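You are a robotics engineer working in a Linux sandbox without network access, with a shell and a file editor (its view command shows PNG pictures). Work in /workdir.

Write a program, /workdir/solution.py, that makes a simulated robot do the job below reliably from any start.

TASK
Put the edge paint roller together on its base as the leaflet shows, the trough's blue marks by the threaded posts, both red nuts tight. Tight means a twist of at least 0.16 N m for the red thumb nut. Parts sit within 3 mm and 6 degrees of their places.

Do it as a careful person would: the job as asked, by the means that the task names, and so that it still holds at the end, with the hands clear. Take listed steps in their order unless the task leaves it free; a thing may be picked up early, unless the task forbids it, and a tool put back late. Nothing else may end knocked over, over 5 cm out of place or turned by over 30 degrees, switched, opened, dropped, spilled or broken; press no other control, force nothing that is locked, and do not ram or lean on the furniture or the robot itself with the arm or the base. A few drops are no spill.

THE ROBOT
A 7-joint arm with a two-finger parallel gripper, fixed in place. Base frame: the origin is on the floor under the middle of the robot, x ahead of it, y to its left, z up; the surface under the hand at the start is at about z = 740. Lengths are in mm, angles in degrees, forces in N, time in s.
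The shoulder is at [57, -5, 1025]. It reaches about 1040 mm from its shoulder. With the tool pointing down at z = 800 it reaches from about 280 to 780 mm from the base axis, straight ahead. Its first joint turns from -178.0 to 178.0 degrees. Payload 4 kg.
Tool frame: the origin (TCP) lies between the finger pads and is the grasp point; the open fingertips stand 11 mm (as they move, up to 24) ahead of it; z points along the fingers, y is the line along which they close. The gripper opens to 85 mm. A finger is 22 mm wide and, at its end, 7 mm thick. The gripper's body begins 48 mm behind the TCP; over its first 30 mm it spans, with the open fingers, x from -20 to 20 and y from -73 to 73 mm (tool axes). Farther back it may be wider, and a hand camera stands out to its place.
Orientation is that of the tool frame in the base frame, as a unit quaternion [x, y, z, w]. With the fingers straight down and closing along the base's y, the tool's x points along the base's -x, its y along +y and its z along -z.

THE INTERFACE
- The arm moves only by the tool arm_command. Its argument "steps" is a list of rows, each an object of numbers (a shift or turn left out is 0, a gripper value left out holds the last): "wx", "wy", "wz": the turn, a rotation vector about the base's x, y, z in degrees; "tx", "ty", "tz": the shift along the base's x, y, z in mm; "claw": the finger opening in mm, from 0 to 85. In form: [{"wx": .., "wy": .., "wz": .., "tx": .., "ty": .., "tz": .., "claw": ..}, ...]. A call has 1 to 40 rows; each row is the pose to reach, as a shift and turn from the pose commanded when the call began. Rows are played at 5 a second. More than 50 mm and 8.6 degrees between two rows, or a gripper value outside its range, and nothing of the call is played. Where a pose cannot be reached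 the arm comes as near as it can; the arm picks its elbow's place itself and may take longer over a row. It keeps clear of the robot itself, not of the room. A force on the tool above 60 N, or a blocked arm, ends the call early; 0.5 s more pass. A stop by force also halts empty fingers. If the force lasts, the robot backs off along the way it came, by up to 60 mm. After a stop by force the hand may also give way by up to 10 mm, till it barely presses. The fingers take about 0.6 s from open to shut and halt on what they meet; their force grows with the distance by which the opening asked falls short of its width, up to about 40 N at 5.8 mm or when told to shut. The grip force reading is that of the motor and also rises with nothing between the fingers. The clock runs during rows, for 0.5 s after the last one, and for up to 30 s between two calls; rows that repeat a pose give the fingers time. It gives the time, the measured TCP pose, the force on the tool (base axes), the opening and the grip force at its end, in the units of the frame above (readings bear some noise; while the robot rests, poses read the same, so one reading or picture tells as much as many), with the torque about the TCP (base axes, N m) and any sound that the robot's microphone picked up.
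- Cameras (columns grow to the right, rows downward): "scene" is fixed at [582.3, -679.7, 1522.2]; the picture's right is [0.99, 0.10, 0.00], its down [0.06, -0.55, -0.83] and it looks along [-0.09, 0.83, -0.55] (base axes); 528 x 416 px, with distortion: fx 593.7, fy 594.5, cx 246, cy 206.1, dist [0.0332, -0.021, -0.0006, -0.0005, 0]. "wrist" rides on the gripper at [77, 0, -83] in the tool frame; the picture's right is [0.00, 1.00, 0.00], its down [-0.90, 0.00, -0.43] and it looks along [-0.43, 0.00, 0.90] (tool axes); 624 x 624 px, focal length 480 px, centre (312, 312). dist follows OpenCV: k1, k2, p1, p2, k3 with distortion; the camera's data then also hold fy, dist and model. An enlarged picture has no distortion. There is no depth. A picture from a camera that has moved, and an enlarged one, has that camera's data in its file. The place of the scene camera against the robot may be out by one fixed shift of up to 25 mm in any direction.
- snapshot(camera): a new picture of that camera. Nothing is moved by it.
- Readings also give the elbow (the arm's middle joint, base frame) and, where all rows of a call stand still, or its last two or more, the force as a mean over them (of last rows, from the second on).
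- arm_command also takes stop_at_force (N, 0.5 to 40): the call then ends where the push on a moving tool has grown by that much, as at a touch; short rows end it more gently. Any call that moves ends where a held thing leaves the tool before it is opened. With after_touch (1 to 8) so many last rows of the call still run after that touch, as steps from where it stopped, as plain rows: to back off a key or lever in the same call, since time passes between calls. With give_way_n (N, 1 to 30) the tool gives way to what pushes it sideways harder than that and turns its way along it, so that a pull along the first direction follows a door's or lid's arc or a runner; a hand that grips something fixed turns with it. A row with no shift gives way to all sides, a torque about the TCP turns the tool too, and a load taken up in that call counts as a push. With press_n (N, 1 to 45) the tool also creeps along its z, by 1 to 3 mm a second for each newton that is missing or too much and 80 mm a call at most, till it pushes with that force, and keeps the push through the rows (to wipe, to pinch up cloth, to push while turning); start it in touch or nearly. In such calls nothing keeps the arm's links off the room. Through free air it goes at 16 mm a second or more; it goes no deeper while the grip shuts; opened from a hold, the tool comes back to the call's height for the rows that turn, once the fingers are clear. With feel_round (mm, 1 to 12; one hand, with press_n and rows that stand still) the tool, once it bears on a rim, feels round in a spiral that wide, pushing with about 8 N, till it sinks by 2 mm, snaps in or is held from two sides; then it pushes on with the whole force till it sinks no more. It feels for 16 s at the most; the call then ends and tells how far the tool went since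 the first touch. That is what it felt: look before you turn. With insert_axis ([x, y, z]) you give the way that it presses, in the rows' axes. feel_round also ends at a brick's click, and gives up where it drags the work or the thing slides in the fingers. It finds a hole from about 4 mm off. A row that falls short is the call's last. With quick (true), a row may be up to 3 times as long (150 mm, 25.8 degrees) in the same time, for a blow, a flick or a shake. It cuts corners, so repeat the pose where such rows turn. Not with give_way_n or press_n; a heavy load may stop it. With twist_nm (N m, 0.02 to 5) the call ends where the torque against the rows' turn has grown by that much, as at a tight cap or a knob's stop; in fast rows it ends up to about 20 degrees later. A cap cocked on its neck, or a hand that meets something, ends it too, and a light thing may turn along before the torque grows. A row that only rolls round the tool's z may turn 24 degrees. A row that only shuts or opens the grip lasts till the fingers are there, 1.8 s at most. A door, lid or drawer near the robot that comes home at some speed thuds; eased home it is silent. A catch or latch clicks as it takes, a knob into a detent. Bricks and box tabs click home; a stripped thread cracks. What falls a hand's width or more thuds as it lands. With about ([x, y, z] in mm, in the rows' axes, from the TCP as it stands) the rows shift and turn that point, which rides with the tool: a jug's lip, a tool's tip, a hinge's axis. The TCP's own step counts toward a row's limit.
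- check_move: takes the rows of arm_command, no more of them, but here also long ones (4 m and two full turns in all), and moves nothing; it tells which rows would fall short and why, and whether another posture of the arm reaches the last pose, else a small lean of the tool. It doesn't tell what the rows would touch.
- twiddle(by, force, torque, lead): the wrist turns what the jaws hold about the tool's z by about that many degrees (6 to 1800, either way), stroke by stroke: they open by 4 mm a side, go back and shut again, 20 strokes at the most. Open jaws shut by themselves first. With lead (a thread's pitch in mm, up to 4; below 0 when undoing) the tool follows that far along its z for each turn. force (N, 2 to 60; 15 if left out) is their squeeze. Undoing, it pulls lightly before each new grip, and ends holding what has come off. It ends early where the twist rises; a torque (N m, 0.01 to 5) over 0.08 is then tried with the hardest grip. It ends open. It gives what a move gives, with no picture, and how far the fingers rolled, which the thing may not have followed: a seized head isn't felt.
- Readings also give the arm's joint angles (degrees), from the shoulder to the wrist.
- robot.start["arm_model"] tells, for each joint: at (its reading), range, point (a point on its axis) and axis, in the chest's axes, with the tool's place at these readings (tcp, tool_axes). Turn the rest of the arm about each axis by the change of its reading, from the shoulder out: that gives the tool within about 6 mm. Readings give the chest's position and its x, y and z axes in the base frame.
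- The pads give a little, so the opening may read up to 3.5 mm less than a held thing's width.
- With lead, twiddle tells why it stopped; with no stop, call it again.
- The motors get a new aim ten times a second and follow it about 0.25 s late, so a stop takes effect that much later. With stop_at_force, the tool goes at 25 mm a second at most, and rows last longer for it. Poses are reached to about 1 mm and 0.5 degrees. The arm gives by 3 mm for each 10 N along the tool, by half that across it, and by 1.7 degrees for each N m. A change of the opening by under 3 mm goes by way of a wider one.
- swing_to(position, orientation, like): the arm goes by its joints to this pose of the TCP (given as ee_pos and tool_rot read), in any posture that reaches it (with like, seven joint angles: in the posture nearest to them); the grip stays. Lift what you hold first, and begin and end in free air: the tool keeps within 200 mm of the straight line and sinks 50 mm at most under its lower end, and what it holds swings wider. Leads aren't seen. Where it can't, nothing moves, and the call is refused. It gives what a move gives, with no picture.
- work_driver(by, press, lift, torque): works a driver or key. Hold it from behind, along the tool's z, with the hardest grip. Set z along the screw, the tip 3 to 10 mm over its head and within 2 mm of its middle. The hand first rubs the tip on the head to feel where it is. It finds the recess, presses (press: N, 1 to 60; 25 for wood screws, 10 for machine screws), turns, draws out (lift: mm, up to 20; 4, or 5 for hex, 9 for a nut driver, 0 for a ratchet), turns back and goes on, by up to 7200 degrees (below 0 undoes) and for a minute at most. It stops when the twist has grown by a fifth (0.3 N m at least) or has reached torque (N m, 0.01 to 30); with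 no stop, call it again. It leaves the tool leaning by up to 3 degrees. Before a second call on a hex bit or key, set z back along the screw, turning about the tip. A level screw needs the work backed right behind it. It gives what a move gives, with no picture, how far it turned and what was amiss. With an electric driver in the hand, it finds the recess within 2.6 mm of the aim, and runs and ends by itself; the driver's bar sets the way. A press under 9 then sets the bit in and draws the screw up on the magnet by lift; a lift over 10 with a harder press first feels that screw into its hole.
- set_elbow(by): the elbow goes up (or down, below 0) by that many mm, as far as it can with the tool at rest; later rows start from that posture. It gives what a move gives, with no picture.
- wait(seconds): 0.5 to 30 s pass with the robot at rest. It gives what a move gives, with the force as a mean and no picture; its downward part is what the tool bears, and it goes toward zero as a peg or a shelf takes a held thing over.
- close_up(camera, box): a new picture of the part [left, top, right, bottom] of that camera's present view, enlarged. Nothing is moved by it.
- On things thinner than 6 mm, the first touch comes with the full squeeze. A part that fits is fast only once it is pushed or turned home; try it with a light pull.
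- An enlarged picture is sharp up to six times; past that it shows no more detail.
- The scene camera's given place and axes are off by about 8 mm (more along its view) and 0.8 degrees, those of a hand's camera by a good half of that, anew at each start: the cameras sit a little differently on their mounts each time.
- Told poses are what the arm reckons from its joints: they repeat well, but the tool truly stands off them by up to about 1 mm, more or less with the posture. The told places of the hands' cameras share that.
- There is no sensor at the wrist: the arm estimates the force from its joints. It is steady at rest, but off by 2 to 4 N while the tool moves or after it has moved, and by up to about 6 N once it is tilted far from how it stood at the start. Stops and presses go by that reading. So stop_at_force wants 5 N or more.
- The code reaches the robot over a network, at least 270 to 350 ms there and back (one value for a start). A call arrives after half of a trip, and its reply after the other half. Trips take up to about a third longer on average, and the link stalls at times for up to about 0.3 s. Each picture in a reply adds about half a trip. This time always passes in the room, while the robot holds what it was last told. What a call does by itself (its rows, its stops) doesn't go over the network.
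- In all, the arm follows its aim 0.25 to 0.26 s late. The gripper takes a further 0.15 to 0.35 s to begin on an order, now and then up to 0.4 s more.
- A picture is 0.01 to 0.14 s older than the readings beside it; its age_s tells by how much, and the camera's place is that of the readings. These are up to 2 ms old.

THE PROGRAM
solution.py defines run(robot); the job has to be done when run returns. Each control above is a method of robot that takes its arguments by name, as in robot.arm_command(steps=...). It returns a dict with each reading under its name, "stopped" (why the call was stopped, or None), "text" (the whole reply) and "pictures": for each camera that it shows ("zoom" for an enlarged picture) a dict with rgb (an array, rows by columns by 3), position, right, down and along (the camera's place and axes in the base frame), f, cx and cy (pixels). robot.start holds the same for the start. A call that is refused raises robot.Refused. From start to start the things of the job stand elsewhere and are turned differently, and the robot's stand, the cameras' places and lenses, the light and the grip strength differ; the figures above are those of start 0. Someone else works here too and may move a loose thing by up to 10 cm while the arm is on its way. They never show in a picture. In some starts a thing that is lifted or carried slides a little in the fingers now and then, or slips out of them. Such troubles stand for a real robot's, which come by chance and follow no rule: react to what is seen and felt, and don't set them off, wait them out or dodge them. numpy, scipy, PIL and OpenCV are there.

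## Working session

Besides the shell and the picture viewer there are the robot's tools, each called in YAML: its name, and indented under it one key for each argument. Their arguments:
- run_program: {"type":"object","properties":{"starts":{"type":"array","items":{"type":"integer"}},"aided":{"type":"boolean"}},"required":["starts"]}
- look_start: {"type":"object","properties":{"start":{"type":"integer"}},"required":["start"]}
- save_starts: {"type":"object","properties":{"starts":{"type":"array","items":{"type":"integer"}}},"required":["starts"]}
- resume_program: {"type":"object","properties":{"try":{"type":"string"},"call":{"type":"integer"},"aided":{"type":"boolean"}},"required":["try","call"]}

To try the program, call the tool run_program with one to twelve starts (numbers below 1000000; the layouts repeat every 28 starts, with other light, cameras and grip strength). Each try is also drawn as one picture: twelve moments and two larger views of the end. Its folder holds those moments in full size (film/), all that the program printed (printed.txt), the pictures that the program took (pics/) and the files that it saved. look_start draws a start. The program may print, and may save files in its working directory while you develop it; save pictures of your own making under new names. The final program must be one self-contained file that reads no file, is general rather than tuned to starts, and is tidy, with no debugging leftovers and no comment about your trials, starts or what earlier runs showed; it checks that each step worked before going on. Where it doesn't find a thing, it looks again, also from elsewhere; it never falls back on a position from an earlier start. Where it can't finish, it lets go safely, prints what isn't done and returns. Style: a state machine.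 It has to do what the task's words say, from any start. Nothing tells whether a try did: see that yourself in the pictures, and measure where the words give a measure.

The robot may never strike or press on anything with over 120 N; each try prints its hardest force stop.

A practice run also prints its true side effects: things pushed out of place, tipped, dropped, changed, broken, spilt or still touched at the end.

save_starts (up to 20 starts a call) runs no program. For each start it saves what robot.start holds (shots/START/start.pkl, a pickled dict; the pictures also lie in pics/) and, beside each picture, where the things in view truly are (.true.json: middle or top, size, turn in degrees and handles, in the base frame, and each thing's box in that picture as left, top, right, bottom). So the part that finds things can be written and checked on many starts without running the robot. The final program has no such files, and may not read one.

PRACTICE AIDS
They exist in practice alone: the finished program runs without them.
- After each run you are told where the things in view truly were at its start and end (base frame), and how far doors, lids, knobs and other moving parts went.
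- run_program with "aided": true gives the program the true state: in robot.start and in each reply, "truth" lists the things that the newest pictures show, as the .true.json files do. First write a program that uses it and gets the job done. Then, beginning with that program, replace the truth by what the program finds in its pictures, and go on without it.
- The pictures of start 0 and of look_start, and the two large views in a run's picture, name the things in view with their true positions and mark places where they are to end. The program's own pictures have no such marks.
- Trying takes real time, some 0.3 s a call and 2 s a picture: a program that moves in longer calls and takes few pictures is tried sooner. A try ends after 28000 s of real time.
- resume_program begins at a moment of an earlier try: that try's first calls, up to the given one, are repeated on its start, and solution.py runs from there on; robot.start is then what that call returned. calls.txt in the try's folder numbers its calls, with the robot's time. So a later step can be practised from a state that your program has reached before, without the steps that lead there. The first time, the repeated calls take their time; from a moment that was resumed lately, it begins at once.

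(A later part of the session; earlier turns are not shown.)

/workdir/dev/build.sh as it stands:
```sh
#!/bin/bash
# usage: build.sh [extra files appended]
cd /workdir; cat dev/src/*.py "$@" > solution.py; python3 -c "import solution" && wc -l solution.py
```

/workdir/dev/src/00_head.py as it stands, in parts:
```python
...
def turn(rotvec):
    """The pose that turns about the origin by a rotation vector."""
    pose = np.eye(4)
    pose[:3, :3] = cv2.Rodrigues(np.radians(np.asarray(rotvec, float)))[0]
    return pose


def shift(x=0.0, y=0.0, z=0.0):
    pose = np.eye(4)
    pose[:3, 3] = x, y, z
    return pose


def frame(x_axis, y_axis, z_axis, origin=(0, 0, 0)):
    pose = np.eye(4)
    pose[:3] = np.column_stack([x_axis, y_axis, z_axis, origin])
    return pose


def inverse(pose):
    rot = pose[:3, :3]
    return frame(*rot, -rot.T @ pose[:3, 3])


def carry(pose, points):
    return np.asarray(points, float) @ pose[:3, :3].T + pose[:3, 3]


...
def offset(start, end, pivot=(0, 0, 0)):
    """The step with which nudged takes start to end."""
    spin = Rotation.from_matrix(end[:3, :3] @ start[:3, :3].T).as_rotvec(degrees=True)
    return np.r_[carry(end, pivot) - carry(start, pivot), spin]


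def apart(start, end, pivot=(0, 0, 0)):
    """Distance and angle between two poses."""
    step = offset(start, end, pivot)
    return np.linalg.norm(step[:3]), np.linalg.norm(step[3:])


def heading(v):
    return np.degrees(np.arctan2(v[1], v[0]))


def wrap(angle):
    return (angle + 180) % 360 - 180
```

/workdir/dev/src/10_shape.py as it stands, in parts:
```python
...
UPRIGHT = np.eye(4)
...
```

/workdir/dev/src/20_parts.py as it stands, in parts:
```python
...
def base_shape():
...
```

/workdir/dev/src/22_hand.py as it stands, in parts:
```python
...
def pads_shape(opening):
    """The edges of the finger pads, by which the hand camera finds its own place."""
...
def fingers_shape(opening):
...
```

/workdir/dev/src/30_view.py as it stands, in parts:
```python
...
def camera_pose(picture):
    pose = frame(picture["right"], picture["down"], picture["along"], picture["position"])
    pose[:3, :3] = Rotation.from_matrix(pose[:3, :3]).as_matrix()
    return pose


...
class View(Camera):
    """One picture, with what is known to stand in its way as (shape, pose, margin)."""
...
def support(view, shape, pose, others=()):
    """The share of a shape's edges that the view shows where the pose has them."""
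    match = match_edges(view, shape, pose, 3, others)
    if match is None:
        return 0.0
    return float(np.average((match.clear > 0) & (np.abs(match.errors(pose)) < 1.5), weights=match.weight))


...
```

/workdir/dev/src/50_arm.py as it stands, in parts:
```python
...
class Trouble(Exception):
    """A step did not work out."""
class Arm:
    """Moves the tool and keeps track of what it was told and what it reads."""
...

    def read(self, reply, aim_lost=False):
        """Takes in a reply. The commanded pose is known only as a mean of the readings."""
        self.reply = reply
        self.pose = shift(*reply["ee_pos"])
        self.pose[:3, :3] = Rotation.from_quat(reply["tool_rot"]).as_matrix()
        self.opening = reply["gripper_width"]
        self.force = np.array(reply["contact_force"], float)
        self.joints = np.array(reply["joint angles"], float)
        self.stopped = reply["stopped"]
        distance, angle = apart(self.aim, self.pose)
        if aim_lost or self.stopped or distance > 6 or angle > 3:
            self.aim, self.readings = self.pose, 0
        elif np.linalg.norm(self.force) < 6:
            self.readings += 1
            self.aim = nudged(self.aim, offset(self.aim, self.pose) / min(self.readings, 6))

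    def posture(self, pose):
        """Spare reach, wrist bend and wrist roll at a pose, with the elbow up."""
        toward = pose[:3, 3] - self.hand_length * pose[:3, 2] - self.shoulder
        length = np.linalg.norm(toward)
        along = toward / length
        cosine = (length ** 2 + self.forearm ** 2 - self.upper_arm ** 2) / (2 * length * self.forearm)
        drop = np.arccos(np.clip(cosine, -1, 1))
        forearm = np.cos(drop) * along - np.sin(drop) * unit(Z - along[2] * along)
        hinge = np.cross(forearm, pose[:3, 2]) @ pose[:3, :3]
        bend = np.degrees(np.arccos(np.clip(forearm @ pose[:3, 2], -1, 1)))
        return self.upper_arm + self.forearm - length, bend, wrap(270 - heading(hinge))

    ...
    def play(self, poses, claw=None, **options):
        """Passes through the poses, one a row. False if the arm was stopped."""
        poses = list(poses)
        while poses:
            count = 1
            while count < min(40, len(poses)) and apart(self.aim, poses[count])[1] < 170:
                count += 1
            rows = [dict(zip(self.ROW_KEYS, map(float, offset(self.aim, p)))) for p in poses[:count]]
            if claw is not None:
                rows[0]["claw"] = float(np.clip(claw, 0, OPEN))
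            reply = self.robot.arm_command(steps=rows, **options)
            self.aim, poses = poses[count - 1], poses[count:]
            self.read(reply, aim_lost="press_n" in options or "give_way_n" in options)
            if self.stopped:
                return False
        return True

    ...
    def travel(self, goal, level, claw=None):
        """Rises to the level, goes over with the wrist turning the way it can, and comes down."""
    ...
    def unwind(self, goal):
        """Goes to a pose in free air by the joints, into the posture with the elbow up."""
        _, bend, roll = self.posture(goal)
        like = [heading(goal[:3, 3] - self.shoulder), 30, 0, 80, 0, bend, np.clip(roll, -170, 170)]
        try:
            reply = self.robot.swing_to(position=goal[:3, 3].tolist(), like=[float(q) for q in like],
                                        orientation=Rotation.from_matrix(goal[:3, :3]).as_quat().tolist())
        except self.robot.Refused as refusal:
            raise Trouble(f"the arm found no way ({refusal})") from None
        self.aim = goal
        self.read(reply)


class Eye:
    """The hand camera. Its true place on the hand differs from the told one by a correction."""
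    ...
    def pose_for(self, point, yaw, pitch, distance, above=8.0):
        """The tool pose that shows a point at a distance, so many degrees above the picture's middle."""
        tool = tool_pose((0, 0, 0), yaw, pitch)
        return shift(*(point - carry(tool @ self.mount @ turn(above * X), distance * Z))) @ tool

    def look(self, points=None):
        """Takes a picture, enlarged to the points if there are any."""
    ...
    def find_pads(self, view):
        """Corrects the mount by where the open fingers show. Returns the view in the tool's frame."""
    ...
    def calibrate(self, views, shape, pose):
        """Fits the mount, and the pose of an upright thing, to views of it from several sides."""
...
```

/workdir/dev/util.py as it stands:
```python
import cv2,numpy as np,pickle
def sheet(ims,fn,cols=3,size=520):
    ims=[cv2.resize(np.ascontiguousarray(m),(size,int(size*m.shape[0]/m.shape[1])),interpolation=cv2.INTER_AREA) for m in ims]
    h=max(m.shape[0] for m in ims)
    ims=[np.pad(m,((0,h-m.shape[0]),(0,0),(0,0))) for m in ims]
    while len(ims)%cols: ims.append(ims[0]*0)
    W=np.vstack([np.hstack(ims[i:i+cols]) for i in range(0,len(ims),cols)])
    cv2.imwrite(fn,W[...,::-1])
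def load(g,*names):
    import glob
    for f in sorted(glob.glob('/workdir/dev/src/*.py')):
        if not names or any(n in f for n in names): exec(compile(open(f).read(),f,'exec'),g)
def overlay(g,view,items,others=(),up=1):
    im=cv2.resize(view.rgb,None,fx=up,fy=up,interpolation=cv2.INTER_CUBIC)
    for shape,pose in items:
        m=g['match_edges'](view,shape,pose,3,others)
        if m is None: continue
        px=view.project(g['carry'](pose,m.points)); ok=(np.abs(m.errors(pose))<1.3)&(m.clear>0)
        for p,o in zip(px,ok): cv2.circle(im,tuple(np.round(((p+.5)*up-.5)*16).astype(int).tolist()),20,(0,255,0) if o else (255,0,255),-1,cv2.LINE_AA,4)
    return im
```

```bash
cd /workdir && cat dev/ex_lib.py; cat runs/010_start9/printed.txt | head -30; python3 -c "
import pickle
r=pickle.load(open('runs/010_start9/survey.pkl','rb'))
print(r['start']['arm_model'])
"
```

```text
import numpy as np, pickle, time, os
from scipy.spatial.transform import Rotation as Rot
np.set_printoptions(precision=2,suppress=True,linewidth=200)
DOWN=np.diag([-1.,1,-1])
def rz(a): return Rot.from_euler('z',a,degrees=True).as_matrix()
def ry(a): return Rot.from_euler('y',a,degrees=True).as_matrix()
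def rx(a): return Rot.from_euler('x',a,degrees=True).as_matrix()
class Arm:
    def __init__(s,robot):
        s.r=robot; s.last=robot.start; s.sync()
    def sync(s):
        s.p=np.array(s.last['ee_pos']); s.R=Rot.from_quat(s.last['tool_rot']).as_matrix()
    def move(s,p,R=None,claw=None,step=40,astep=8,**kw):
        R=s.R if R is None else R
        d=np.array(p)-s.p; w=Rot.from_matrix(R@s.R.T).as_rotvec(degrees=True)
        n=int(max(1,np.ceil(np.linalg.norm(d)/step),np.ceil(np.linalg.norm(w)/astep)))
        rows=[]
        for i in list(range(1,n+1))+[n]:
            row=dict(zip(('tx','ty','tz','wx','wy','wz'),map(float,np.r_[d,w]*i/n)))
            if claw is not None: row['claw']=claw
            rows.append(row)
        s.last=s.r.arm_command(steps=rows,**kw); s.sync()
        return s.last
    def look(s,target,yaw,tilt,dist):
        R=rz(yaw)@ry(tilt)@DOWN
        ax=np.array([-0.43,0,0.903]); 
        ax=np.array([-np.sin(np.radians(20)),0,np.cos(np.radians(20))])
        p=np.array(target)-R@(np.array([77,0,-83])+ax*dist)
        s.move(p,R); print('look',target,yaw,tilt,'err',s.p-p,s.last['joint angles'],s.last['stopped'])
    def zoom(s,target,rad):
        c=s.p+s.R@np.array([77,0,-82.5]); Rc=s.R@np.array([[0,1,0],[-.903,0,-.43],[-.43,0,.903]]).T
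        q=Rc.T@(np.array(target)-c); u=312+479.5*q[:2]/q[2]; h=max(52,479.5*rad/q[2]); h=min(h,312)
        u=np.clip(u,h,624-h)
        return s.r.close_up(camera='wrist',box=[int(u[0]-h),int(u[1]-h),int(u[0]+h),int(u[1]+h)])
class Kin:
    def __init__(s,st):
        m=st['arm_model']; C=np.array(st['chest axes']).T; o=np.array(st['chest position'])
        s.q0=np.array(m['at']); s.lim=np.array(m['range']); s.pt=np.array(m['point'])@C.T+o; s.ax=np.array(m['axis'])@C.T
        s.tcp=C@np.array(m['tcp'])+o; s.R0=C@np.array(m['tool_axes']).T
    def fk(s,q):
        R=np.eye(3); t=np.zeros(3); P=[];A=[]
        Rs=Rot.from_rotvec(s.ax*np.radians(q-s.q0)[:,None]).as_matrix()
        for i in range(7):
            P.append(R@s.pt[i]+t); A.append(R@s.ax[i])
            t=t+R@(s.pt[i]-Rs[i]@s.pt[i]); R=R@Rs[i]
        return R@s.tcp+t,R@s.R0,np.array(P),np.array(A)
    def ik(s,p,R,q3=0):
        az=np.degrees(np.arctan2(p[1],p[0]-60))
        q=np.array([az,35,q3,85,0,60,0.])
        _,Rc,_,_=s.fk(q); 
        x=Rc.T@R[:,0]; q[6]=-np.degrees(np.arctan2(x[1],x[0]))
        for it in range(60):
            pc,Rc,P,A=s.fk(q)
            e=np.r_[p-pc,300*Rot.from_matrix(R@Rc.T).as_rotvec()]
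            J=np.vstack([np.cross(A,pc-P).T,300*A.T]); J[:,2]=0
            dq=J.T@np.linalg.solve(J@J.T+400*np.eye(6),e)
            q+=np.degrees(dq*min(1,.3/(np.abs(dq).max()+1e-9)))
        q[6]=(q[6]+180)%360-180
        return q,np.linalg.norm(e)
def swing(a,kin,p,R):
    for q3 in (0,-20,20,-40,40):
        q,e=kin.ik(p,R,q3)
        if abs(q[6])<168: break
    try:
        a.last=a.r.swing_to(position=list(map(float,p)),orientation=list(map(float,Rot.from_matrix(R).as_quat())),like=list(map(float,q))); a.sync()
        print('swing',p,'e %.1f'%e,q,a.last['joint angles'],a.p-p,a.last['clock'])
        return True
    except a.r.Refused as ex:
        print('refused',p,q,e,ex); return False
def lookpose(target,yaw,tilt,dist,off=18):
    R=rz(yaw)@ry(tilt)@DOWN
    ax=np.array([-np.sin(np.radians(off)),0,np.cos(np.radians(off))])
    return np.array(target)-R@(np.array([77,0,-83])+ax*dist),R
[ -23.7   68.2 -107.7   71.7   54.1   95.9   45.7] (np.float64(141.76800226815226), np.float64(81.0655830103014), np.float64(-102.92459292898059))
[ -3.9  60.8 -92.7  94.6  74.5  96.5  64.6] [ 237.87   52.58 -107.38]
[-27.   73.4 -98.2  82.5  59.7  86.2  46.7] [ 184.94   64.79 -108.19]
[  8.5  60.9 -74.1  50.7  57.5 106.8  -1.5] [ 73.39  91.28 -25.23]
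[ -2.8  31.6 -66.3  96.9  51.4  71.2 -91.4] [247.61  54.37  65.08]
[ -21.    43.5  -58.4   85.6   24.4   64.2 -121.3] [196.78  62.35  87.63]
[ -67.4   54.1 -105.7  115.7   63.5   64.7  -29.8]
{'at': [74.05, 20.73, 0.02, 88.22, 0.04, 71.04, 106.03], 'range': [[-175.0, 175.0], [-126.0, 126.0], [-175.0, 175.0], [2.0, 145.0], [-175.0, 175.0], [-117.0, 117.0], [-175.0, 175.0]], 'point': [[60.0, 0.0, -128.4], [65.2, -1.5, 0.0], [91.8, 68.4, 196.8], [106.1, 141.7, 393.5], [154.2, 333.0, 325.8], [181.6, 429.4, 291.4], [181.6, 429.4, 124.0]], 'axis': [[0.0, 0.0, 1.0], [-0.9615, 0.2747, 0.0], [-0.0972, -0.3403, -0.9353], [-0.9614, 0.2751, -0.0002], [-0.2603, -0.9093, 0.3248], [-0.9615, 0.2749, -0.0009], [-0.0009, 0.0001, 1.0]], 'slides': [False, False, False, False, False, False, False], 'tcp': [181.7, 429.4, -18.1], 'tool_axes': [[-1.0, -0.0013, -0.0009], [-0.0013, 1.0, -0.0001], [0.0009, -0.0001, -1.0]]}
```

View /workdir/start0/pics/000_scene.png

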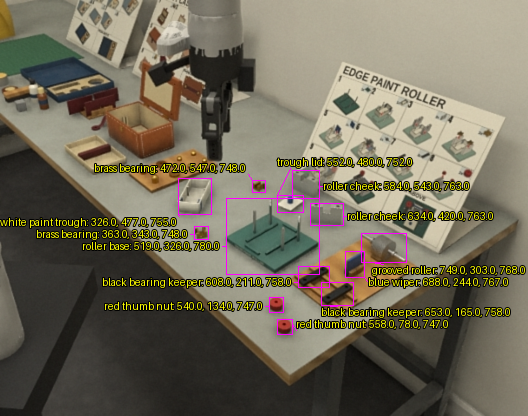

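```bash
cd /workdir && cat > dev/t_post.py <<'E'
import sys,pickle; sys.path.insert(0,'/workdir/dev')
import util, ex_lib
util.load(globals())
st=pickle.load(open('/workdir/runs/010_start9/survey.pkl','rb'))['start']
class R: start=st
arm=Arm(R); kin=ex_lib.Kin(st)
for q in ([40,30,0,80,0,70,0],[40,30,0,80,0,70,50],[0,30,0,80,0,70,-120],[40,50,0,50,20,70,100],[40,30,0,80,-30,40,170],[40,10,0,120,0,50,20]):
    p,Rm,_,_=kin.fk(np.array(q,float)); T=frame(*Rm.T,p)
    print(q,p,np.array(arm.posture(T)))
print(arm.shoulder,arm.upper_arm,arm.forearm,arm.hand_length)
E
python3 dev/t_post.py
```

```text
[40, 30, 0, 80, 0, 70, 0] [446.63 326.11 972.14] [167.94  70.     0.15]
[40, 30, 0, 80, 0, 70, 50] [446.61 326.13 972.14] [167.94  70.   -49.84]
[0, 30, 0, 80, 0, 70, -120] [565.74   1.29 972.14] [167.98  69.99 120.15]
[40, 50, 0, 50, 20, 70, 100] [650.63 367.5  953.02] [ 67.52  70.01 -99.86]
[40, 30, 0, 80, -30, 40, 170] [ 508.23  507.66 1038.79] [ 167.86   39.95 -169.79]
[40, 10, 0, 120, 0, 50, 20] [299.63 202.76 927.55] [356.28  50.01 -19.75]
[  60.     0.  1024.8] 420.73899272589415 314.47726467902254 309.5000161550884
```

```bash
cd /workdir && python3 - <<'E'
import re
f='dev/src/50_arm.py'; s=open(f).read()
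s=s.replace("wrap(270 - heading(hinge))","wrap(90 + heading(hinge))")
s=s.replace('''        distance, angle = apart(self.aim, self.pose)
        if aim_lost or self.stopped or distance > 6 or angle > 3:
            self.aim, self.readings = self.pose, 0
''','''        distance, angle = apart(self.aim, self.pose)
        if not (aim_lost or self.stopped) and (distance > 6 or angle > 3):
            self.stopped = "the pose was not reached"
        if aim_lost or self.stopped:
            self.aim, self.readings = self.pose, 0
''')
s=s.replace('''            reply = self.robot.arm_command(steps=rows, **options)
''','''            reply = self.call("arm_command", steps=rows, **options)
''')
s=s.replace('''    def read(self, reply, aim_lost=False):''','''    def call(self, control, **arguments):
        try:
            return getattr(self.robot, control)(**arguments)
        except self.robot.Refused as refusal:
            raise Trouble(f"{control} was refused ({refusal})") from None

    def read(self, reply, aim_lost=False):''')
s=s.replace('''        try:
            reply = self.robot.swing_to(position=goal[:3, 3].tolist(), like=[float(q) for q in like],
                                        orientation=Rotation.from_matrix(goal[:3, :3]).as_quat().tolist())
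        except self.robot.Refused as refusal:
            raise Trouble(f"the arm found no way ({refusal})") from None
''','''        reply = self.call("swing_to", position=goal[:3, 3].tolist(), like=[float(q) for q in like],
                          orientation=Rotation.from_matrix(goal[:3, :3]).as_quat().tolist())
''')
open(f,'w').write(s)
E
cat > dev/t_reach.py <<'E'
import sys,pickle,json,glob; sys.path.insert(0,'/workdir/dev')
import util, ex_lib
util.load(globals())
for s in range(28):
    st=pickle.load(open(f'/workdir/shots/{s}/start.pkl','rb'))
    class R: start=st
    arm=Arm(R); eye=Eye(R,arm)
    tr=json.load(open(sorted(glob.glob(f'/workdir/shots/{s}/pics/*scene*.true.json'))[0]))
    if s==0: print(type(tr), str(tr)[:300])
    th=tr['things'] if isinstance(tr,dict) else tr
    b=[t for t in th if t['name']=='roller base']
    if not b: print(s,'no base'); continue
    c=np.r_[b[0]['centre'][:2],740]; out=heading(c-arm.shoulder)
    o=[]
    for yaw,pitch,d in ((-100,25,400),(-40,-10,270),(-100,10,250),(-150,25,300),(-215,0,300),(-260,10,250),(-320,-10,270)):
        p=eye.pose_for(c+35*Z,out+yaw,pitch,d); o.append('%3d/%3d/%4d'%arm.posture(p))
    print(s,int(np.linalg.norm(c[:2]-arm.shoulder[:2])),int(arm.shoulder[2]),' '.join(o))
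E
python3 dev/t_reach.py
```

```text
<class 'dict'> {'time_s': 0.0, 'things': [{'name': 'roller base', 'centre': [519.0, 326.0, 780.0], 'size': [150.0, 132.0, 81.0], 'yaw': -41.0, 'tilt': 0, 'foot_top_z': [740.0, 821.0], 'box': [226, 198, 319, 274]}, {'name': 'white paint trough', 'centre': [326.0, 477.0, 755.0], 'size': [52.0, 106.0, 30.0], 'yaw': 1
0 562 1024  84/ 92/ 102 187/ 57/ 129 142/ 67/  92 279/ 40/  63 103/ 78/ -34 142/ 67/ -92 187/ 57/-129
1 504 1024 130/ 88/ 107 240/ 53/ 127 196/ 61/  94 327/ 39/  68 156/ 71/ -34 197/ 61/ -94 240/ 53/-127
2 560 1024  85/ 92/ 102 189/ 57/ 129 144/ 67/  92 281/ 40/  63 106/ 78/ -34 145/ 67/ -92 190/ 57/-129
3 521 1024 116/ 89/ 105 223/ 54/ 128 179/ 63/  94 313/ 39/  66 141/ 73/ -34 181/ 63/ -94 224/ 54/-128
4 608 1024  46/ 97/  98 146/ 62/ 130 100/ 73/  90 240/ 42/  59  61/ 85/ -34  99/ 73/ -90 145/ 62/-130
5 571 1024  76/ 93/ 101 179/ 58/ 129 134/ 68/  92 271/ 41/  62  96/ 79/ -34 134/ 68/ -92 179/ 58/-129
6 658 1024   5/109/  90 100/ 68/ 132  54/ 81/  88 196/ 46/  55  15/ 97/ -34  52/ 82/ -88  99/ 68/-132
7 555 1024  90/ 91/ 102 194/ 57/ 129 149/ 66/  92 285/ 40/  63 110/ 77/ -34 149/ 66/ -92 194/ 57/-129
8 570 1024  77/ 93/ 101 180/ 58/ 129 135/ 68/  92 272/ 41/  62  96/ 79/ -34 135/ 68/ -92 180/ 58/-129
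9 520 1024 117/ 89/ 105 225/ 54/ 127 181/ 63/  94 313/ 39/  66 141/ 73/ -34 182/ 63/ -94 226/ 54/-128
10 540 1024 101/ 90/ 104 208/ 55/ 128 163/ 65/  93 297/ 40/  64 123/ 75/ -34 163/ 65/ -93 208/ 55/-128
11 600 1024  53/ 96/  98 153/ 61/ 130 107/ 72/  91 247/ 42/  60  70/ 83/ -34 108/ 72/ -91 153/ 61/-130
12 668 1024  -4/116/  86  89/ 70/ 132  43/ 84/  88 187/ 47/  55   7/101/ -34  44/ 83/ -88  90/ 70/-132
13 607 1024  47/ 97/  98 147/ 62/ 130 101/ 73/  90 241/ 42/  59  62/ 85/ -34 100/ 73/ -90 146/ 62/-130
14 594 1024  55/ 96/  98 159/ 61/ 130 111/ 72/  91 249/ 43/  60  71/ 83/ -34 112/ 72/ -91 160/ 61/-130
15 591 1024  61/ 95/  99 162/ 60/ 130 116/ 71/  91 254/ 42/  60  76/ 82/ -34 116/ 71/ -91 162/ 60/-130
16 566 1024  81/ 92/ 102 184/ 58/ 129 139/ 68/  92 276/ 40/  62 100/ 78/ -34 139/ 68/ -92 184/ 58/-129
17 518 1025 119/ 88/ 105 227/ 54/ 127 183/ 63/  94 316/ 39/  67 144/ 73/ -34 184/ 62/ -94 228/ 54/-127
18 556 1025  89/ 91/ 102 193/ 57/ 129 149/ 66/  92 284/ 40/  63 110/ 77/ -34 149/ 66/ -92 194/ 57/-129
19 524 1025 113/ 89/ 105 221/ 54/ 128 177/ 63/  93 310/ 39/  66 138/ 73/ -34 178/ 63/ -94 222/ 54/-128
20 617 1024  38/ 99/  96 138/ 63/ 130  91/ 74/  90 231/ 43/  58  53/ 87/ -34  91/ 74/ -90 138/ 63/-130
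21 624 1024  34/100/  96 131/ 64/ 131  86/ 75/  90 227/ 43/  58  47/ 88/ -34  85/ 75/ -90 130/ 64/-131
22 550 1025  94/ 91/ 103 198/ 56/ 129 154/ 66/  93 290/ 40/  64 115/ 76/ -34 154/ 66/ -93 198/ 56/-129
23 562 1024  83/ 92/ 102 188/ 57/ 129 142/ 67/  92 278/ 40/  63 104/ 78/ -34 143/ 67/ -92 189/ 57/-129
24 550 1024  94/ 91/ 103 199/ 56/ 129 155/ 66/  93 290/ 40/  64 115/ 76/ -34 154/ 66/ -93 198/ 56/-128
25 584 1024  66/ 94/ 100 167/ 59/ 129 122/ 70/  91 260/ 41/  61  84/ 81/ -34 122/ 70/ -91 167/ 59/-129
26 521 1024 117/ 89/ 105 225/ 54/ 127 180/ 63/  94 313/ 39/  66 141/ 73/ -34 181/ 63/ -94 225/ 54/-128
27 618 1024  37/ 99/  96 136/ 63/ 130  90/ 75/  90 230/ 43/  58  53/ 87/ -34  91/ 74/ -90 137/ 63/-130
```

```bash
cd /workdir && cat > dev/x_survey.py <<'E'
def run(robot):
    import pickle,time
    np.set_printoptions(precision=0,suppress=True,linewidth=200)
    arm=Arm(robot); eye=Eye(robot,arm); log=open('log.txt','w')
    t=robot.start['truth'][0]; base=shift(*t['centre'][:2],740)@turn(t['yaw']*Z)
    c=base[:3,3]; out=heading(c-arm.shoulder); rec=dict(truth=robot.start['truth'],start=robot.start,cal=[],sur=[])
    arm.unwind(eye.pose_for(c,out-180,25,400,0)); print(arm.joints,np.array(arm.posture(arm.pose)),file=log)
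    v=eye.look(); rec['first']=(v.picture,v.tool)
    views=[]
    for yaw,pitch,d in ((-40,-10,270),(-100,10,250),(-150,25,300),(-215,10,330),(-260,10,250),(-320,-10,270)):
        arm.travel(eye.pose_for(c+35*Z,out+yaw,pitch,d),860); print(arm.joints,np.array(arm.posture(arm.pose)),arm.pose[:3,3],file=log)
        views.append(eye.look(carry(base,base_shape().hull))); rec['cal'].append((views[-1].picture,views[-1].tool))
        if len(views)==1: v=eye.look(); rec['pads']=(v.picture,v.tool)
    for a,b in ((60,-190),(60,0),(60,190),(-110,190),(-110,0),(-110,-190)):
        arm.travel(eye.pose_for(c+carry(turn(out*Z),(a,b,0)),out-180,25,350,0),900); print(arm.joints,np.array(arm.posture(arm.pose)),arm.pose[:3,3],file=log)
        v=eye.look(); rec['sur'].append((v.picture,v.tool))
    print(arm.joints,arm.reply['clock'])
    rec['told']=eye.told; rec['w']=arm.opening
    pickle.dump(rec,open('survey.pkl','wb')); log.close()
E
dev/build.sh dev/x_survey.py
```

```text
849 solution.py
```

run_program:
  starts: [21,14,7,12]
  aided: true

```text
start 21: the program ran to its end; ended at 63 s after 27 calls; force stops 0; side effects: none; picture: runs/011_start21/film.png
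truly, at the start (base frame, mm): roller base middle [626.0, 263.0, 780.0], turned 50.0 degrees; white paint trough middle [387.0, 325.0, 755.0], turned -152.0 degrees; roller cheek middle [696.0, 362.0, 763.0], turned 76.0 degrees; brass bearing middle [481.0, 448.0, 748.0], turned -54.0 degrees; black bearing keeper middle [684.0, 114.0, 758.0], turned -44.0 degrees; roller cheek middle [525.0, 339.0, 763.0], turned 68.0 degrees; brass bearing middle [753.0, 389.0, 748.0], turned 109.0 degrees; black bearing keeper middle [730.0, 70.0, 758.0], turned -44.0 degrees; grooved roller middle [822.0, 210.0, 768.0], turned -44.0 degrees; blue wiper middle [763.0, 149.0, 767.0], turned 46.0 degrees; trough lid middle [600.0, 82.0, 752.0], turned 144.0 degrees; red thumb nut middle [549.0, 140.0, 747.0], turned -95.0 degrees; red thumb nut middle [654.0, 20.0, 747.0], turned -171.0 degrees; roller parts board middle [763.0, 149.0, 750.0], turned -44.0 degrees
truly, at the end (base frame, mm): roller base middle [626.0, 263.0, 780.0], turned 50.0 degrees; white paint trough middle [387.0, 325.0, 755.0], turned -152.0 degrees; roller cheek middle [696.0, 362.0, 763.0], turned 76.0 degrees; brass bearing middle [481.0, 448.0, 748.0], turned -54.0 degrees; black bearing keeper middle [684.0, 114.0, 758.0], turned -44.0 degrees; roller cheek middle [525.0, 339.0, 763.0], turned 68.0 degrees; brass bearing middle [753.0, 389.0, 748.0], turned 109.0 degrees; black bearing keeper middle [730.0, 70.0, 758.0], turned -44.0 degrees; grooved roller middle [822.0, 210.0, 768.0], turned -44.0 degrees; blue wiper middle [763.0, 149.0, 767.0], turned 46.0 degrees; trough lid middle [600.0, 82.0, 752.0], turned 144.0 degrees; red thumb nut middle [549.0, 140.0, 747.0], turned -95.0 degrees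; red thumb nut middle [654.0, 20.0, 747.0], turned -171.0 degrees; roller parts board middle [763.0, 149.0, 750.0], turned -44.0 degrees
[  1.  18.   6. 103. -22.  39.  44.] 62.5

start 14: the program ran to its end; ended at 64 s after 27 calls; force stops 0; side effects: none; picture: runs/011_start14/film.png
truly, at the start (base frame, mm): roller base middle [592.0, 265.0, 780.0], turned -46.0 degrees; white paint trough middle [466.0, 185.0, 755.0], turned -152.0 degrees; roller cheek middle [591.0, 437.0, 763.0], turned 22.0 degrees; brass bearing middle [456.0, 601.0, 748.0], turned 101.0 degrees; black bearing keeper middle [667.0, 116.0, 758.0], turned -47.0 degrees; roller cheek middle [524.0, 381.0, 763.0], turned 24.0 degrees; brass bearing middle [673.0, 356.0, 748.0], turned 173.0 degrees; black bearing keeper middle [711.0, 69.0, 758.0], turned -47.0 degrees; grooved roller middle [809.0, 206.0, 768.0], turned -47.0 degrees; blue wiper middle [747.0, 148.0, 767.0], turned 43.0 degrees; trough lid middle [344.0, 364.0, 752.0], turned -168.0 degrees; red thumb nut middle [619.0, 49.0, 747.0], turned -90.0 degrees; red thumb nut middle [648.0, -4.0, 747.0], turned 62.0 degrees; roller parts board middle [747.0, 148.0, 750.0], turned -47.0 degrees
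truly, at the end (base frame, mm): roller base middle [592.0, 265.0, 780.0], turned -46.0 degrees; white paint trough middle [466.0, 185.0, 755.0], turned -152.0 degrees; roller cheek middle [591.0, 437.0, 763.0], turned 22.0 degrees; brass bearing middle [456.0, 601.0, 748.0], turned 101.0 degrees; black bearing keeper middle [667.0, 116.0, 758.0], turned -47.0 degrees; roller cheek middle [524.0, 381.0, 763.0], turned 24.0 degrees; brass bearing middle [673.0, 356.0, 748.0], turned 173.0 degrees; black bearing keeper middle [711.0, 69.0, 758.0], turned -47.0 degrees; grooved roller middle [809.0, 206.0, 768.0], turned -47.0 degrees; blue wiper middle [747.0, 148.0, 767.0], turned 43.0 degrees; trough lid middle [344.0, 364.0, 752.0], turned -168.0 degrees; red thumb nut middle [619.0, 49.0, 747.0], turned -90.0 degrees; red thumb nut middle [648.0, -4.0, 747.0], turned 62.0 degrees; roller parts board middle [747.0, 148.0, 750.0], turned -47.0 degrees
[ -3.  14.   2. 107. -22.  39.  46.] 62.9

start 7: the program ran to its end; ended at 61 s after 27 calls; force stops 0; side effects: none; picture: runs/011_start7/film.png
truly, at the start (base frame, mm): roller base middle [536.0, 286.0, 780.0], turned -53.0 degrees; white paint trough middle [261.0, 363.0, 755.0], turned -163.0 degrees; roller cheek middle [386.0, 516.0, 763.0], turned -115.0 degrees; brass bearing middle [444.0, 449.0, 748.0], turned -57.0 degrees; black bearing keeper middle [556.0, 81.0, 758.0], turned -48.0 degrees; roller cheek middle [358.0, 195.0, 763.0], turned 87.0 degrees; brass bearing middle [472.0, 417.0, 748.0], turned 60.0 degrees; black bearing keeper middle [599.0, 34.0, 758.0], turned -48.0 degrees; grooved roller middle [700.0, 168.0, 768.0], turned -48.0 degrees; blue wiper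 middle [637.0, 111.0, 767.0], turned 42.0 degrees; trough lid middle [446.0, 43.0, 752.0], turned -176.0 degrees; red thumb nut middle [397.0, 138.0, 747.0], turned -148.0 degrees; red thumb nut middle [530.0, 6.0, 747.0], turned -133.0 degrees; brass cap nut middle [181.0, 431.0, 760.0], turned -45.0 degrees; brass cap nut middle [141.0, 471.0, 760.0], turned -45.0 degrees; brass handle collar middle [222.0, 468.0, 753.0], turned -45.0 degrees
truly, at the end (base frame, mm): roller base middle [536.0, 286.0, 780.0], turned -53.0 degrees; white paint trough middle [261.0, 363.0, 755.0], turned -163.0 degrees; roller cheek middle [386.0, 516.0, 763.0], turned -115.0 degrees; brass bearing middle [444.0, 449.0, 748.0], turned -57.0 degrees; black bearing keeper middle [556.0, 81.0, 758.0], turned -48.0 degrees; roller cheek middle [358.0, 195.0, 763.0], turned 87.0 degrees; brass bearing middle [472.0, 417.0, 748.0], turned 60.0 degrees; black bearing keeper middle [599.0, 34.0, 758.0], turned -48.0 degrees; grooved roller middle [700.0, 168.0, 768.0], turned -48.0 degrees; blue wiper middle [637.0, 111.0, 767.0], turned 42.0 degrees; trough lid middle [446.0, 43.0, 752.0], turned -176.0 degrees; red thumb nut middle [397.0, 138.0, 747.0], turned -148.0 degrees; red thumb nut middle [530.0, 6.0, 747.0], turned -133.0 degrees; roller parts board middle [637.0, 111.0, 750.0], turned -48.0 degrees
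[  7.  11.  12. 113. -27.  39.  54.] 60.5

start 12: the program ran to its end; ended at 59 s after 27 calls; force stops 0; side effects: none; picture: runs/011_start12/film.png
truly, at the start (base frame, mm): roller base middle [586.0, 413.0, 780.0], turned -49.0 degrees; white paint trough middle [376.0, 353.0, 755.0], turned -171.0 degrees; roller cheek middle [471.0, 511.0, 763.0], turned -99.0 degrees; brass bearing middle [382.0, 558.0, 748.0], turned -23.0 degrees; black bearing keeper middle [605.0, 211.0, 758.0], turned -39.0 degrees; roller cheek middle [458.0, 399.0, 763.0], turned -125.0 degrees; brass bearing middle [442.0, 629.0, 748.0], turned 142.0 degrees; black bearing keeper middle [655.0, 171.0, 758.0], turned -39.0 degrees; grooved roller middle [733.0, 320.0, 768.0], turned -39.0 degrees; blue wiper middle [680.0, 254.0, 767.0], turned 51.0 degrees; trough lid middle [510.0, 278.0, 752.0], turned -21.0 degrees; red thumb nut middle [525.0, 187.0, 747.0], turned -129.0 degrees; red thumb nut middle [577.0, 126.0, 747.0], turned -104.0 degrees; brass cap nut middle [252.0, 573.0, 760.0], turned -45.0 degrees; brass cap nut middle [212.0, 612.0, 760.0], turned -45.0 degrees; brass handle collar middle [292.0, 610.0, 753.0], turned -45.0 degrees
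truly, at the end (base frame, mm): roller base middle [586.0, 413.0, 780.0], turned -49.0 degrees; white paint trough middle [376.0, 353.0, 755.0], turned -171.0 degrees; roller cheek middle [471.0, 511.0, 763.0], turned -99.0 degrees; black bearing keeper middle [605.0, 211.0, 758.0], turned -39.0 degrees; roller cheek middle [458.0, 399.0, 763.0], turned -125.0 degrees; black bearing keeper middle [655.0, 171.0, 758.0], turned -39.0 degrees; grooved roller middle [733.0, 320.0, 768.0], turned -39.0 degrees; blue wiper middle [680.0, 254.0, 767.0], turned 51.0 degrees; trough lid middle [510.0, 278.0, 752.0], turned -21.0 degrees; red thumb nut middle [525.0, 187.0, 747.0], turned -129.0 degrees; red thumb nut middle [577.0, 126.0, 747.0], turned -104.0 degrees; roller parts board middle [680.0, 254.0, 750.0], turned -39.0 degrees; leaflet middle [742.0, 566.0, 873.0], turned -52.0 degrees
[ 12.  23.  -1.  96. -17.  40.  37.] 58.5
```

```bash
cd /workdir && cat runs/011_start21/log.txt && cat > dev/t_cal.py <<'E'
import sys,pickle,json,glob,time; sys.path.insert(0,'/workdir/dev')
import util
util.load(globals())
np.set_printoptions(precision=2,suppress=True,linewidth=200)
def setup(d):
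    rec=pickle.load(open(f'/workdir/runs/{d}/survey.pkl','rb'))
    class R: start=rec['start']
    arm=Arm(R); eye=Eye(R,arm); eye.told=rec['told']; eye.mount=eye.told.copy(); arm.opening=rec['w']
    return rec,arm,eye
def mk(eye,arm,pt):
    tool=camera_pose(pt[0])@inverse(eye.told)
    return View(pt[0],tool@eye.mount,[(fingers_shape(85),tool,0.5)],tool)
if __name__=='__main__':
  ims=[]
  for d in sys.argv[1:]:
    rec,arm,eye=setup(d); t0=time.time()
    own=eye.find_pads(mk(eye,arm,rec['pads']))
    print(d,'pads',offset(eye.told,eye.mount),time.time()-t0)
    own.camera=eye.mount
    ims.append(util.overlay(globals(),own,[(pads_shape(arm.opening),UPRIGHT)]))
    t=rec['truth'][0]; base=shift(*t['centre'][:2],740)@turn(t['yaw']*Z)
    views=[mk(eye,arm,p) for p in rec['cal']]
    B=base_shape()
    try:
        p=eye.calibrate(views,B,base)
    except Trouble as e: print(e); p=base
    print('  cal',offset(eye.told,eye.mount),'base',offset(base,p),[round(support(v,B,p),2) for v in views],time.time()-t0)
    ims.append(util.overlay(globals(),views[1],[(B,p)]))
  util.sheet(ims,'/workdir/dev/o.png',4,480)
E
python3 dev/t_cal.py 011_start21 011_start14 011_start7 011_start12 010_start9 010_start3
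```

```text
[24. 23. -2. 86.  1. 46. -1.] [191.  47.   0.]
[ 16.  42. -29.  69.  29.  69. 118.] [130.  65. 131.] [593. 272. 947.]
[  8.  50. -23.  56.   8.  76.  80.] [85. 76. 90.] [633. 235. 928.]
[  0.  27. -18.  93. -12.  42.  48.] [227.  44.  58.] [582. 203. 966.]
[ 35.  37.  12.  62.  -1.  73. -35.] [101.  74. -40.] [ 607.  267. 1007.]
[ 42.  48.  23.  57.  -7.  76. -80.] [ 85.  76. -90.] [610. 287. 928.]
[  34.   40.   28.   72.  -28.   68. -118.] [ 132.   64. -131.] [611. 231. 947.]
[ 2. 38. -5. 70. -7. 49. 23.] [132.  49.  26.] [731. 103. 982.]
[25. 33.  0. 79. -0. 44.  0.] [162.  43.  -0.] [651. 276. 983.]
[ 48.  37.   6.  70.   6.  49. -22.] [131.  49. -26.] [570. 448. 982.]
[ 60.  18.   9. 103.  14.  38. -37.] [269.  38. -41.] [417. 376. 983.]
[ 30.  12.   6. 111.  -3.  32.   2.] [310.  32.  -1.] [497. 203. 983.]
[  1.  18.   6. 103. -22.  39.  44.] [271.  38.  41.] [577.  31. 982.]
011_start21 pads [-2.89  2.53 -0.97 -0.   -0.    0.  ] 0.22806763648986816
  cal [-2.6   2.73  0.23 -0.37 -0.3   0.37] base [ 0.26  0.44 -0.51  0.    0.    0.16] [0.97, 0.99, 0.97, 0.99, 0.98, 0.95] 1.450305700302124
011_start14 pads [  4.34  -0.62 -15.86   0.     0.    -0.  ] 0.1798992156982422
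  cal [  4.09  -1.68 -16.62   0.14   0.13  -0.71] base [-0.22  0.24  0.13  0.    0.    0.35] [0.97, 0.97, 0.98, 0.97, 0.97, 0.93] 1.3459107875823975
011_start7 pads [-1.15  1.91 -1.5   0.    0.   -0.  ] 0.16194915771484375
  cal [-0.97  1.5  -0.16  0.29  0.06 -0.52] base [ 1.06  0.08 -0.27  0.    0.    0.44] [0.96, 0.98, 0.98, 0.99, 0.98, 0.94] 1.294922113418579
011_start12 pads [-0.4  -1.88  1.95  0.    0.   -0.  ] 0.16682767868041992
  cal [-0.03 -1.11  1.94  0.43 -0.45 -0.05] base [-1.24 -0.17  0.6   0.    0.   -0.27] [0.95, 0.98, 0.98, 0.97, 0.98, 0.95] 1.3205013275146484
010_start9 pads [-4.78 -1.55  4.42  0.    0.   -0.  ] 0.15735864639282227
  cal [-5.   -0.93  4.27  0.52  0.2  -0.1 ] base [ 0.5   0.96 -0.52  0.    0.   -0.12] [0.95, 0.98, 0.99, 0.97, 0.96] 1.1078855991363525
010_start3 pads [ -0.96   0.53 -10.43  -0.    -0.    -0.  ] 0.1696927547454834
  cal [ -0.6   -1.03 -10.07  -0.46  -0.28  -0.51] base [ 0.35 -0.79  0.    0.    0.   -0.45] [0.93, 0.98, 0.98, 0.96, 0.98] 1.1587491035461426
```

View /workdir/dev/o.png

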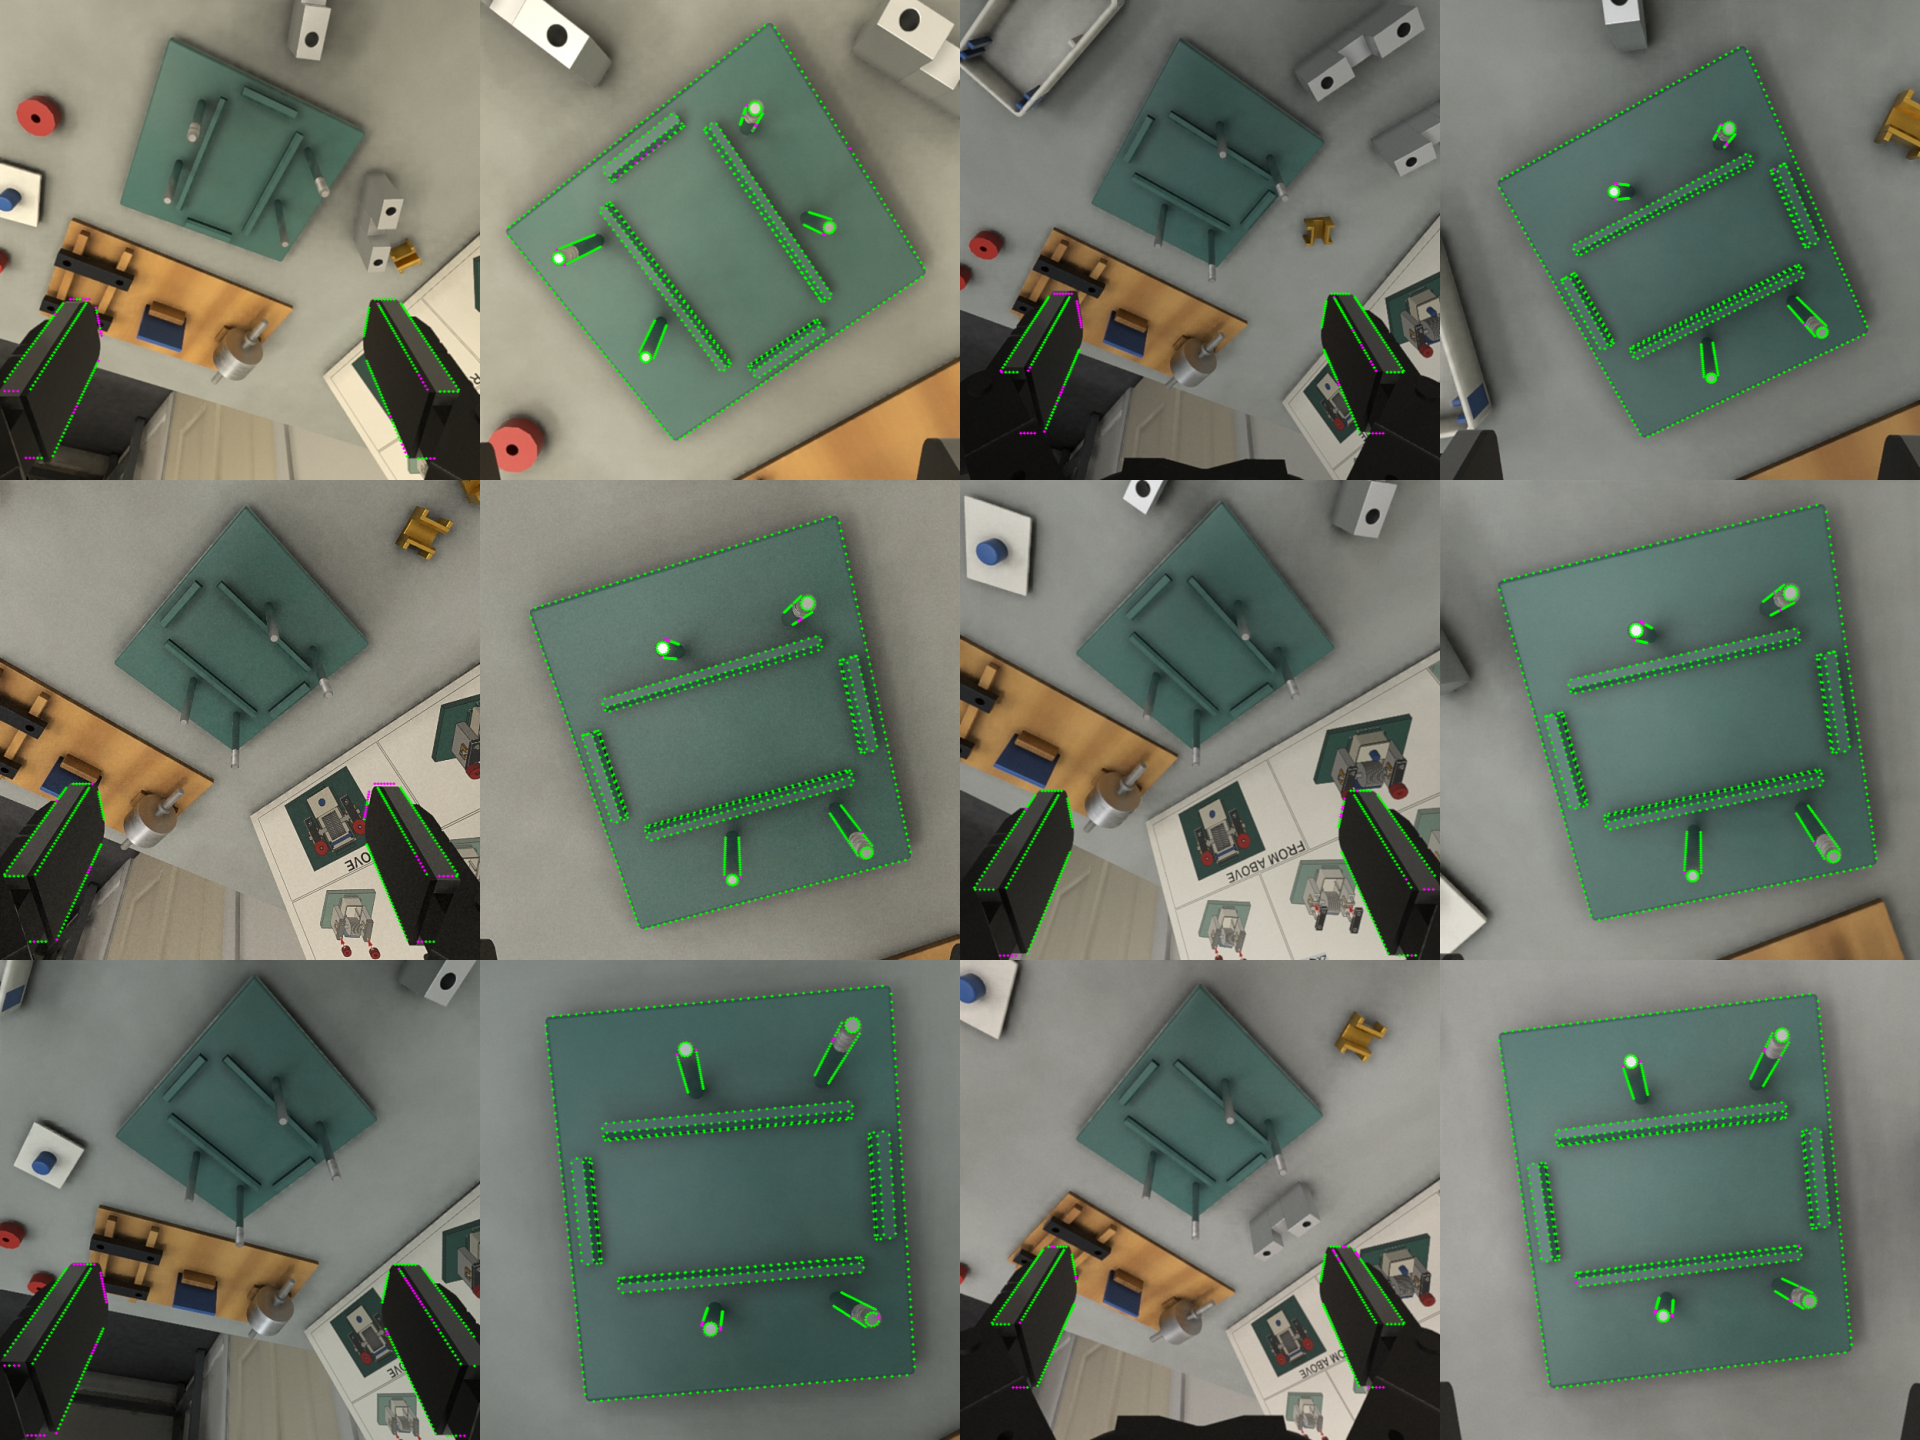

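```bash
cd /workdir && python3 - <<'E'
import sys,pickle; sys.path.insert(0,'/workdir/dev')
import util
rec=pickle.load(open('runs/011_start14/survey.pkl','rb'))
util.sheet([p['rgb'] for p,t in rec['sur']],'dev/o.png',3,624)
E
```

```text
(no output)
```

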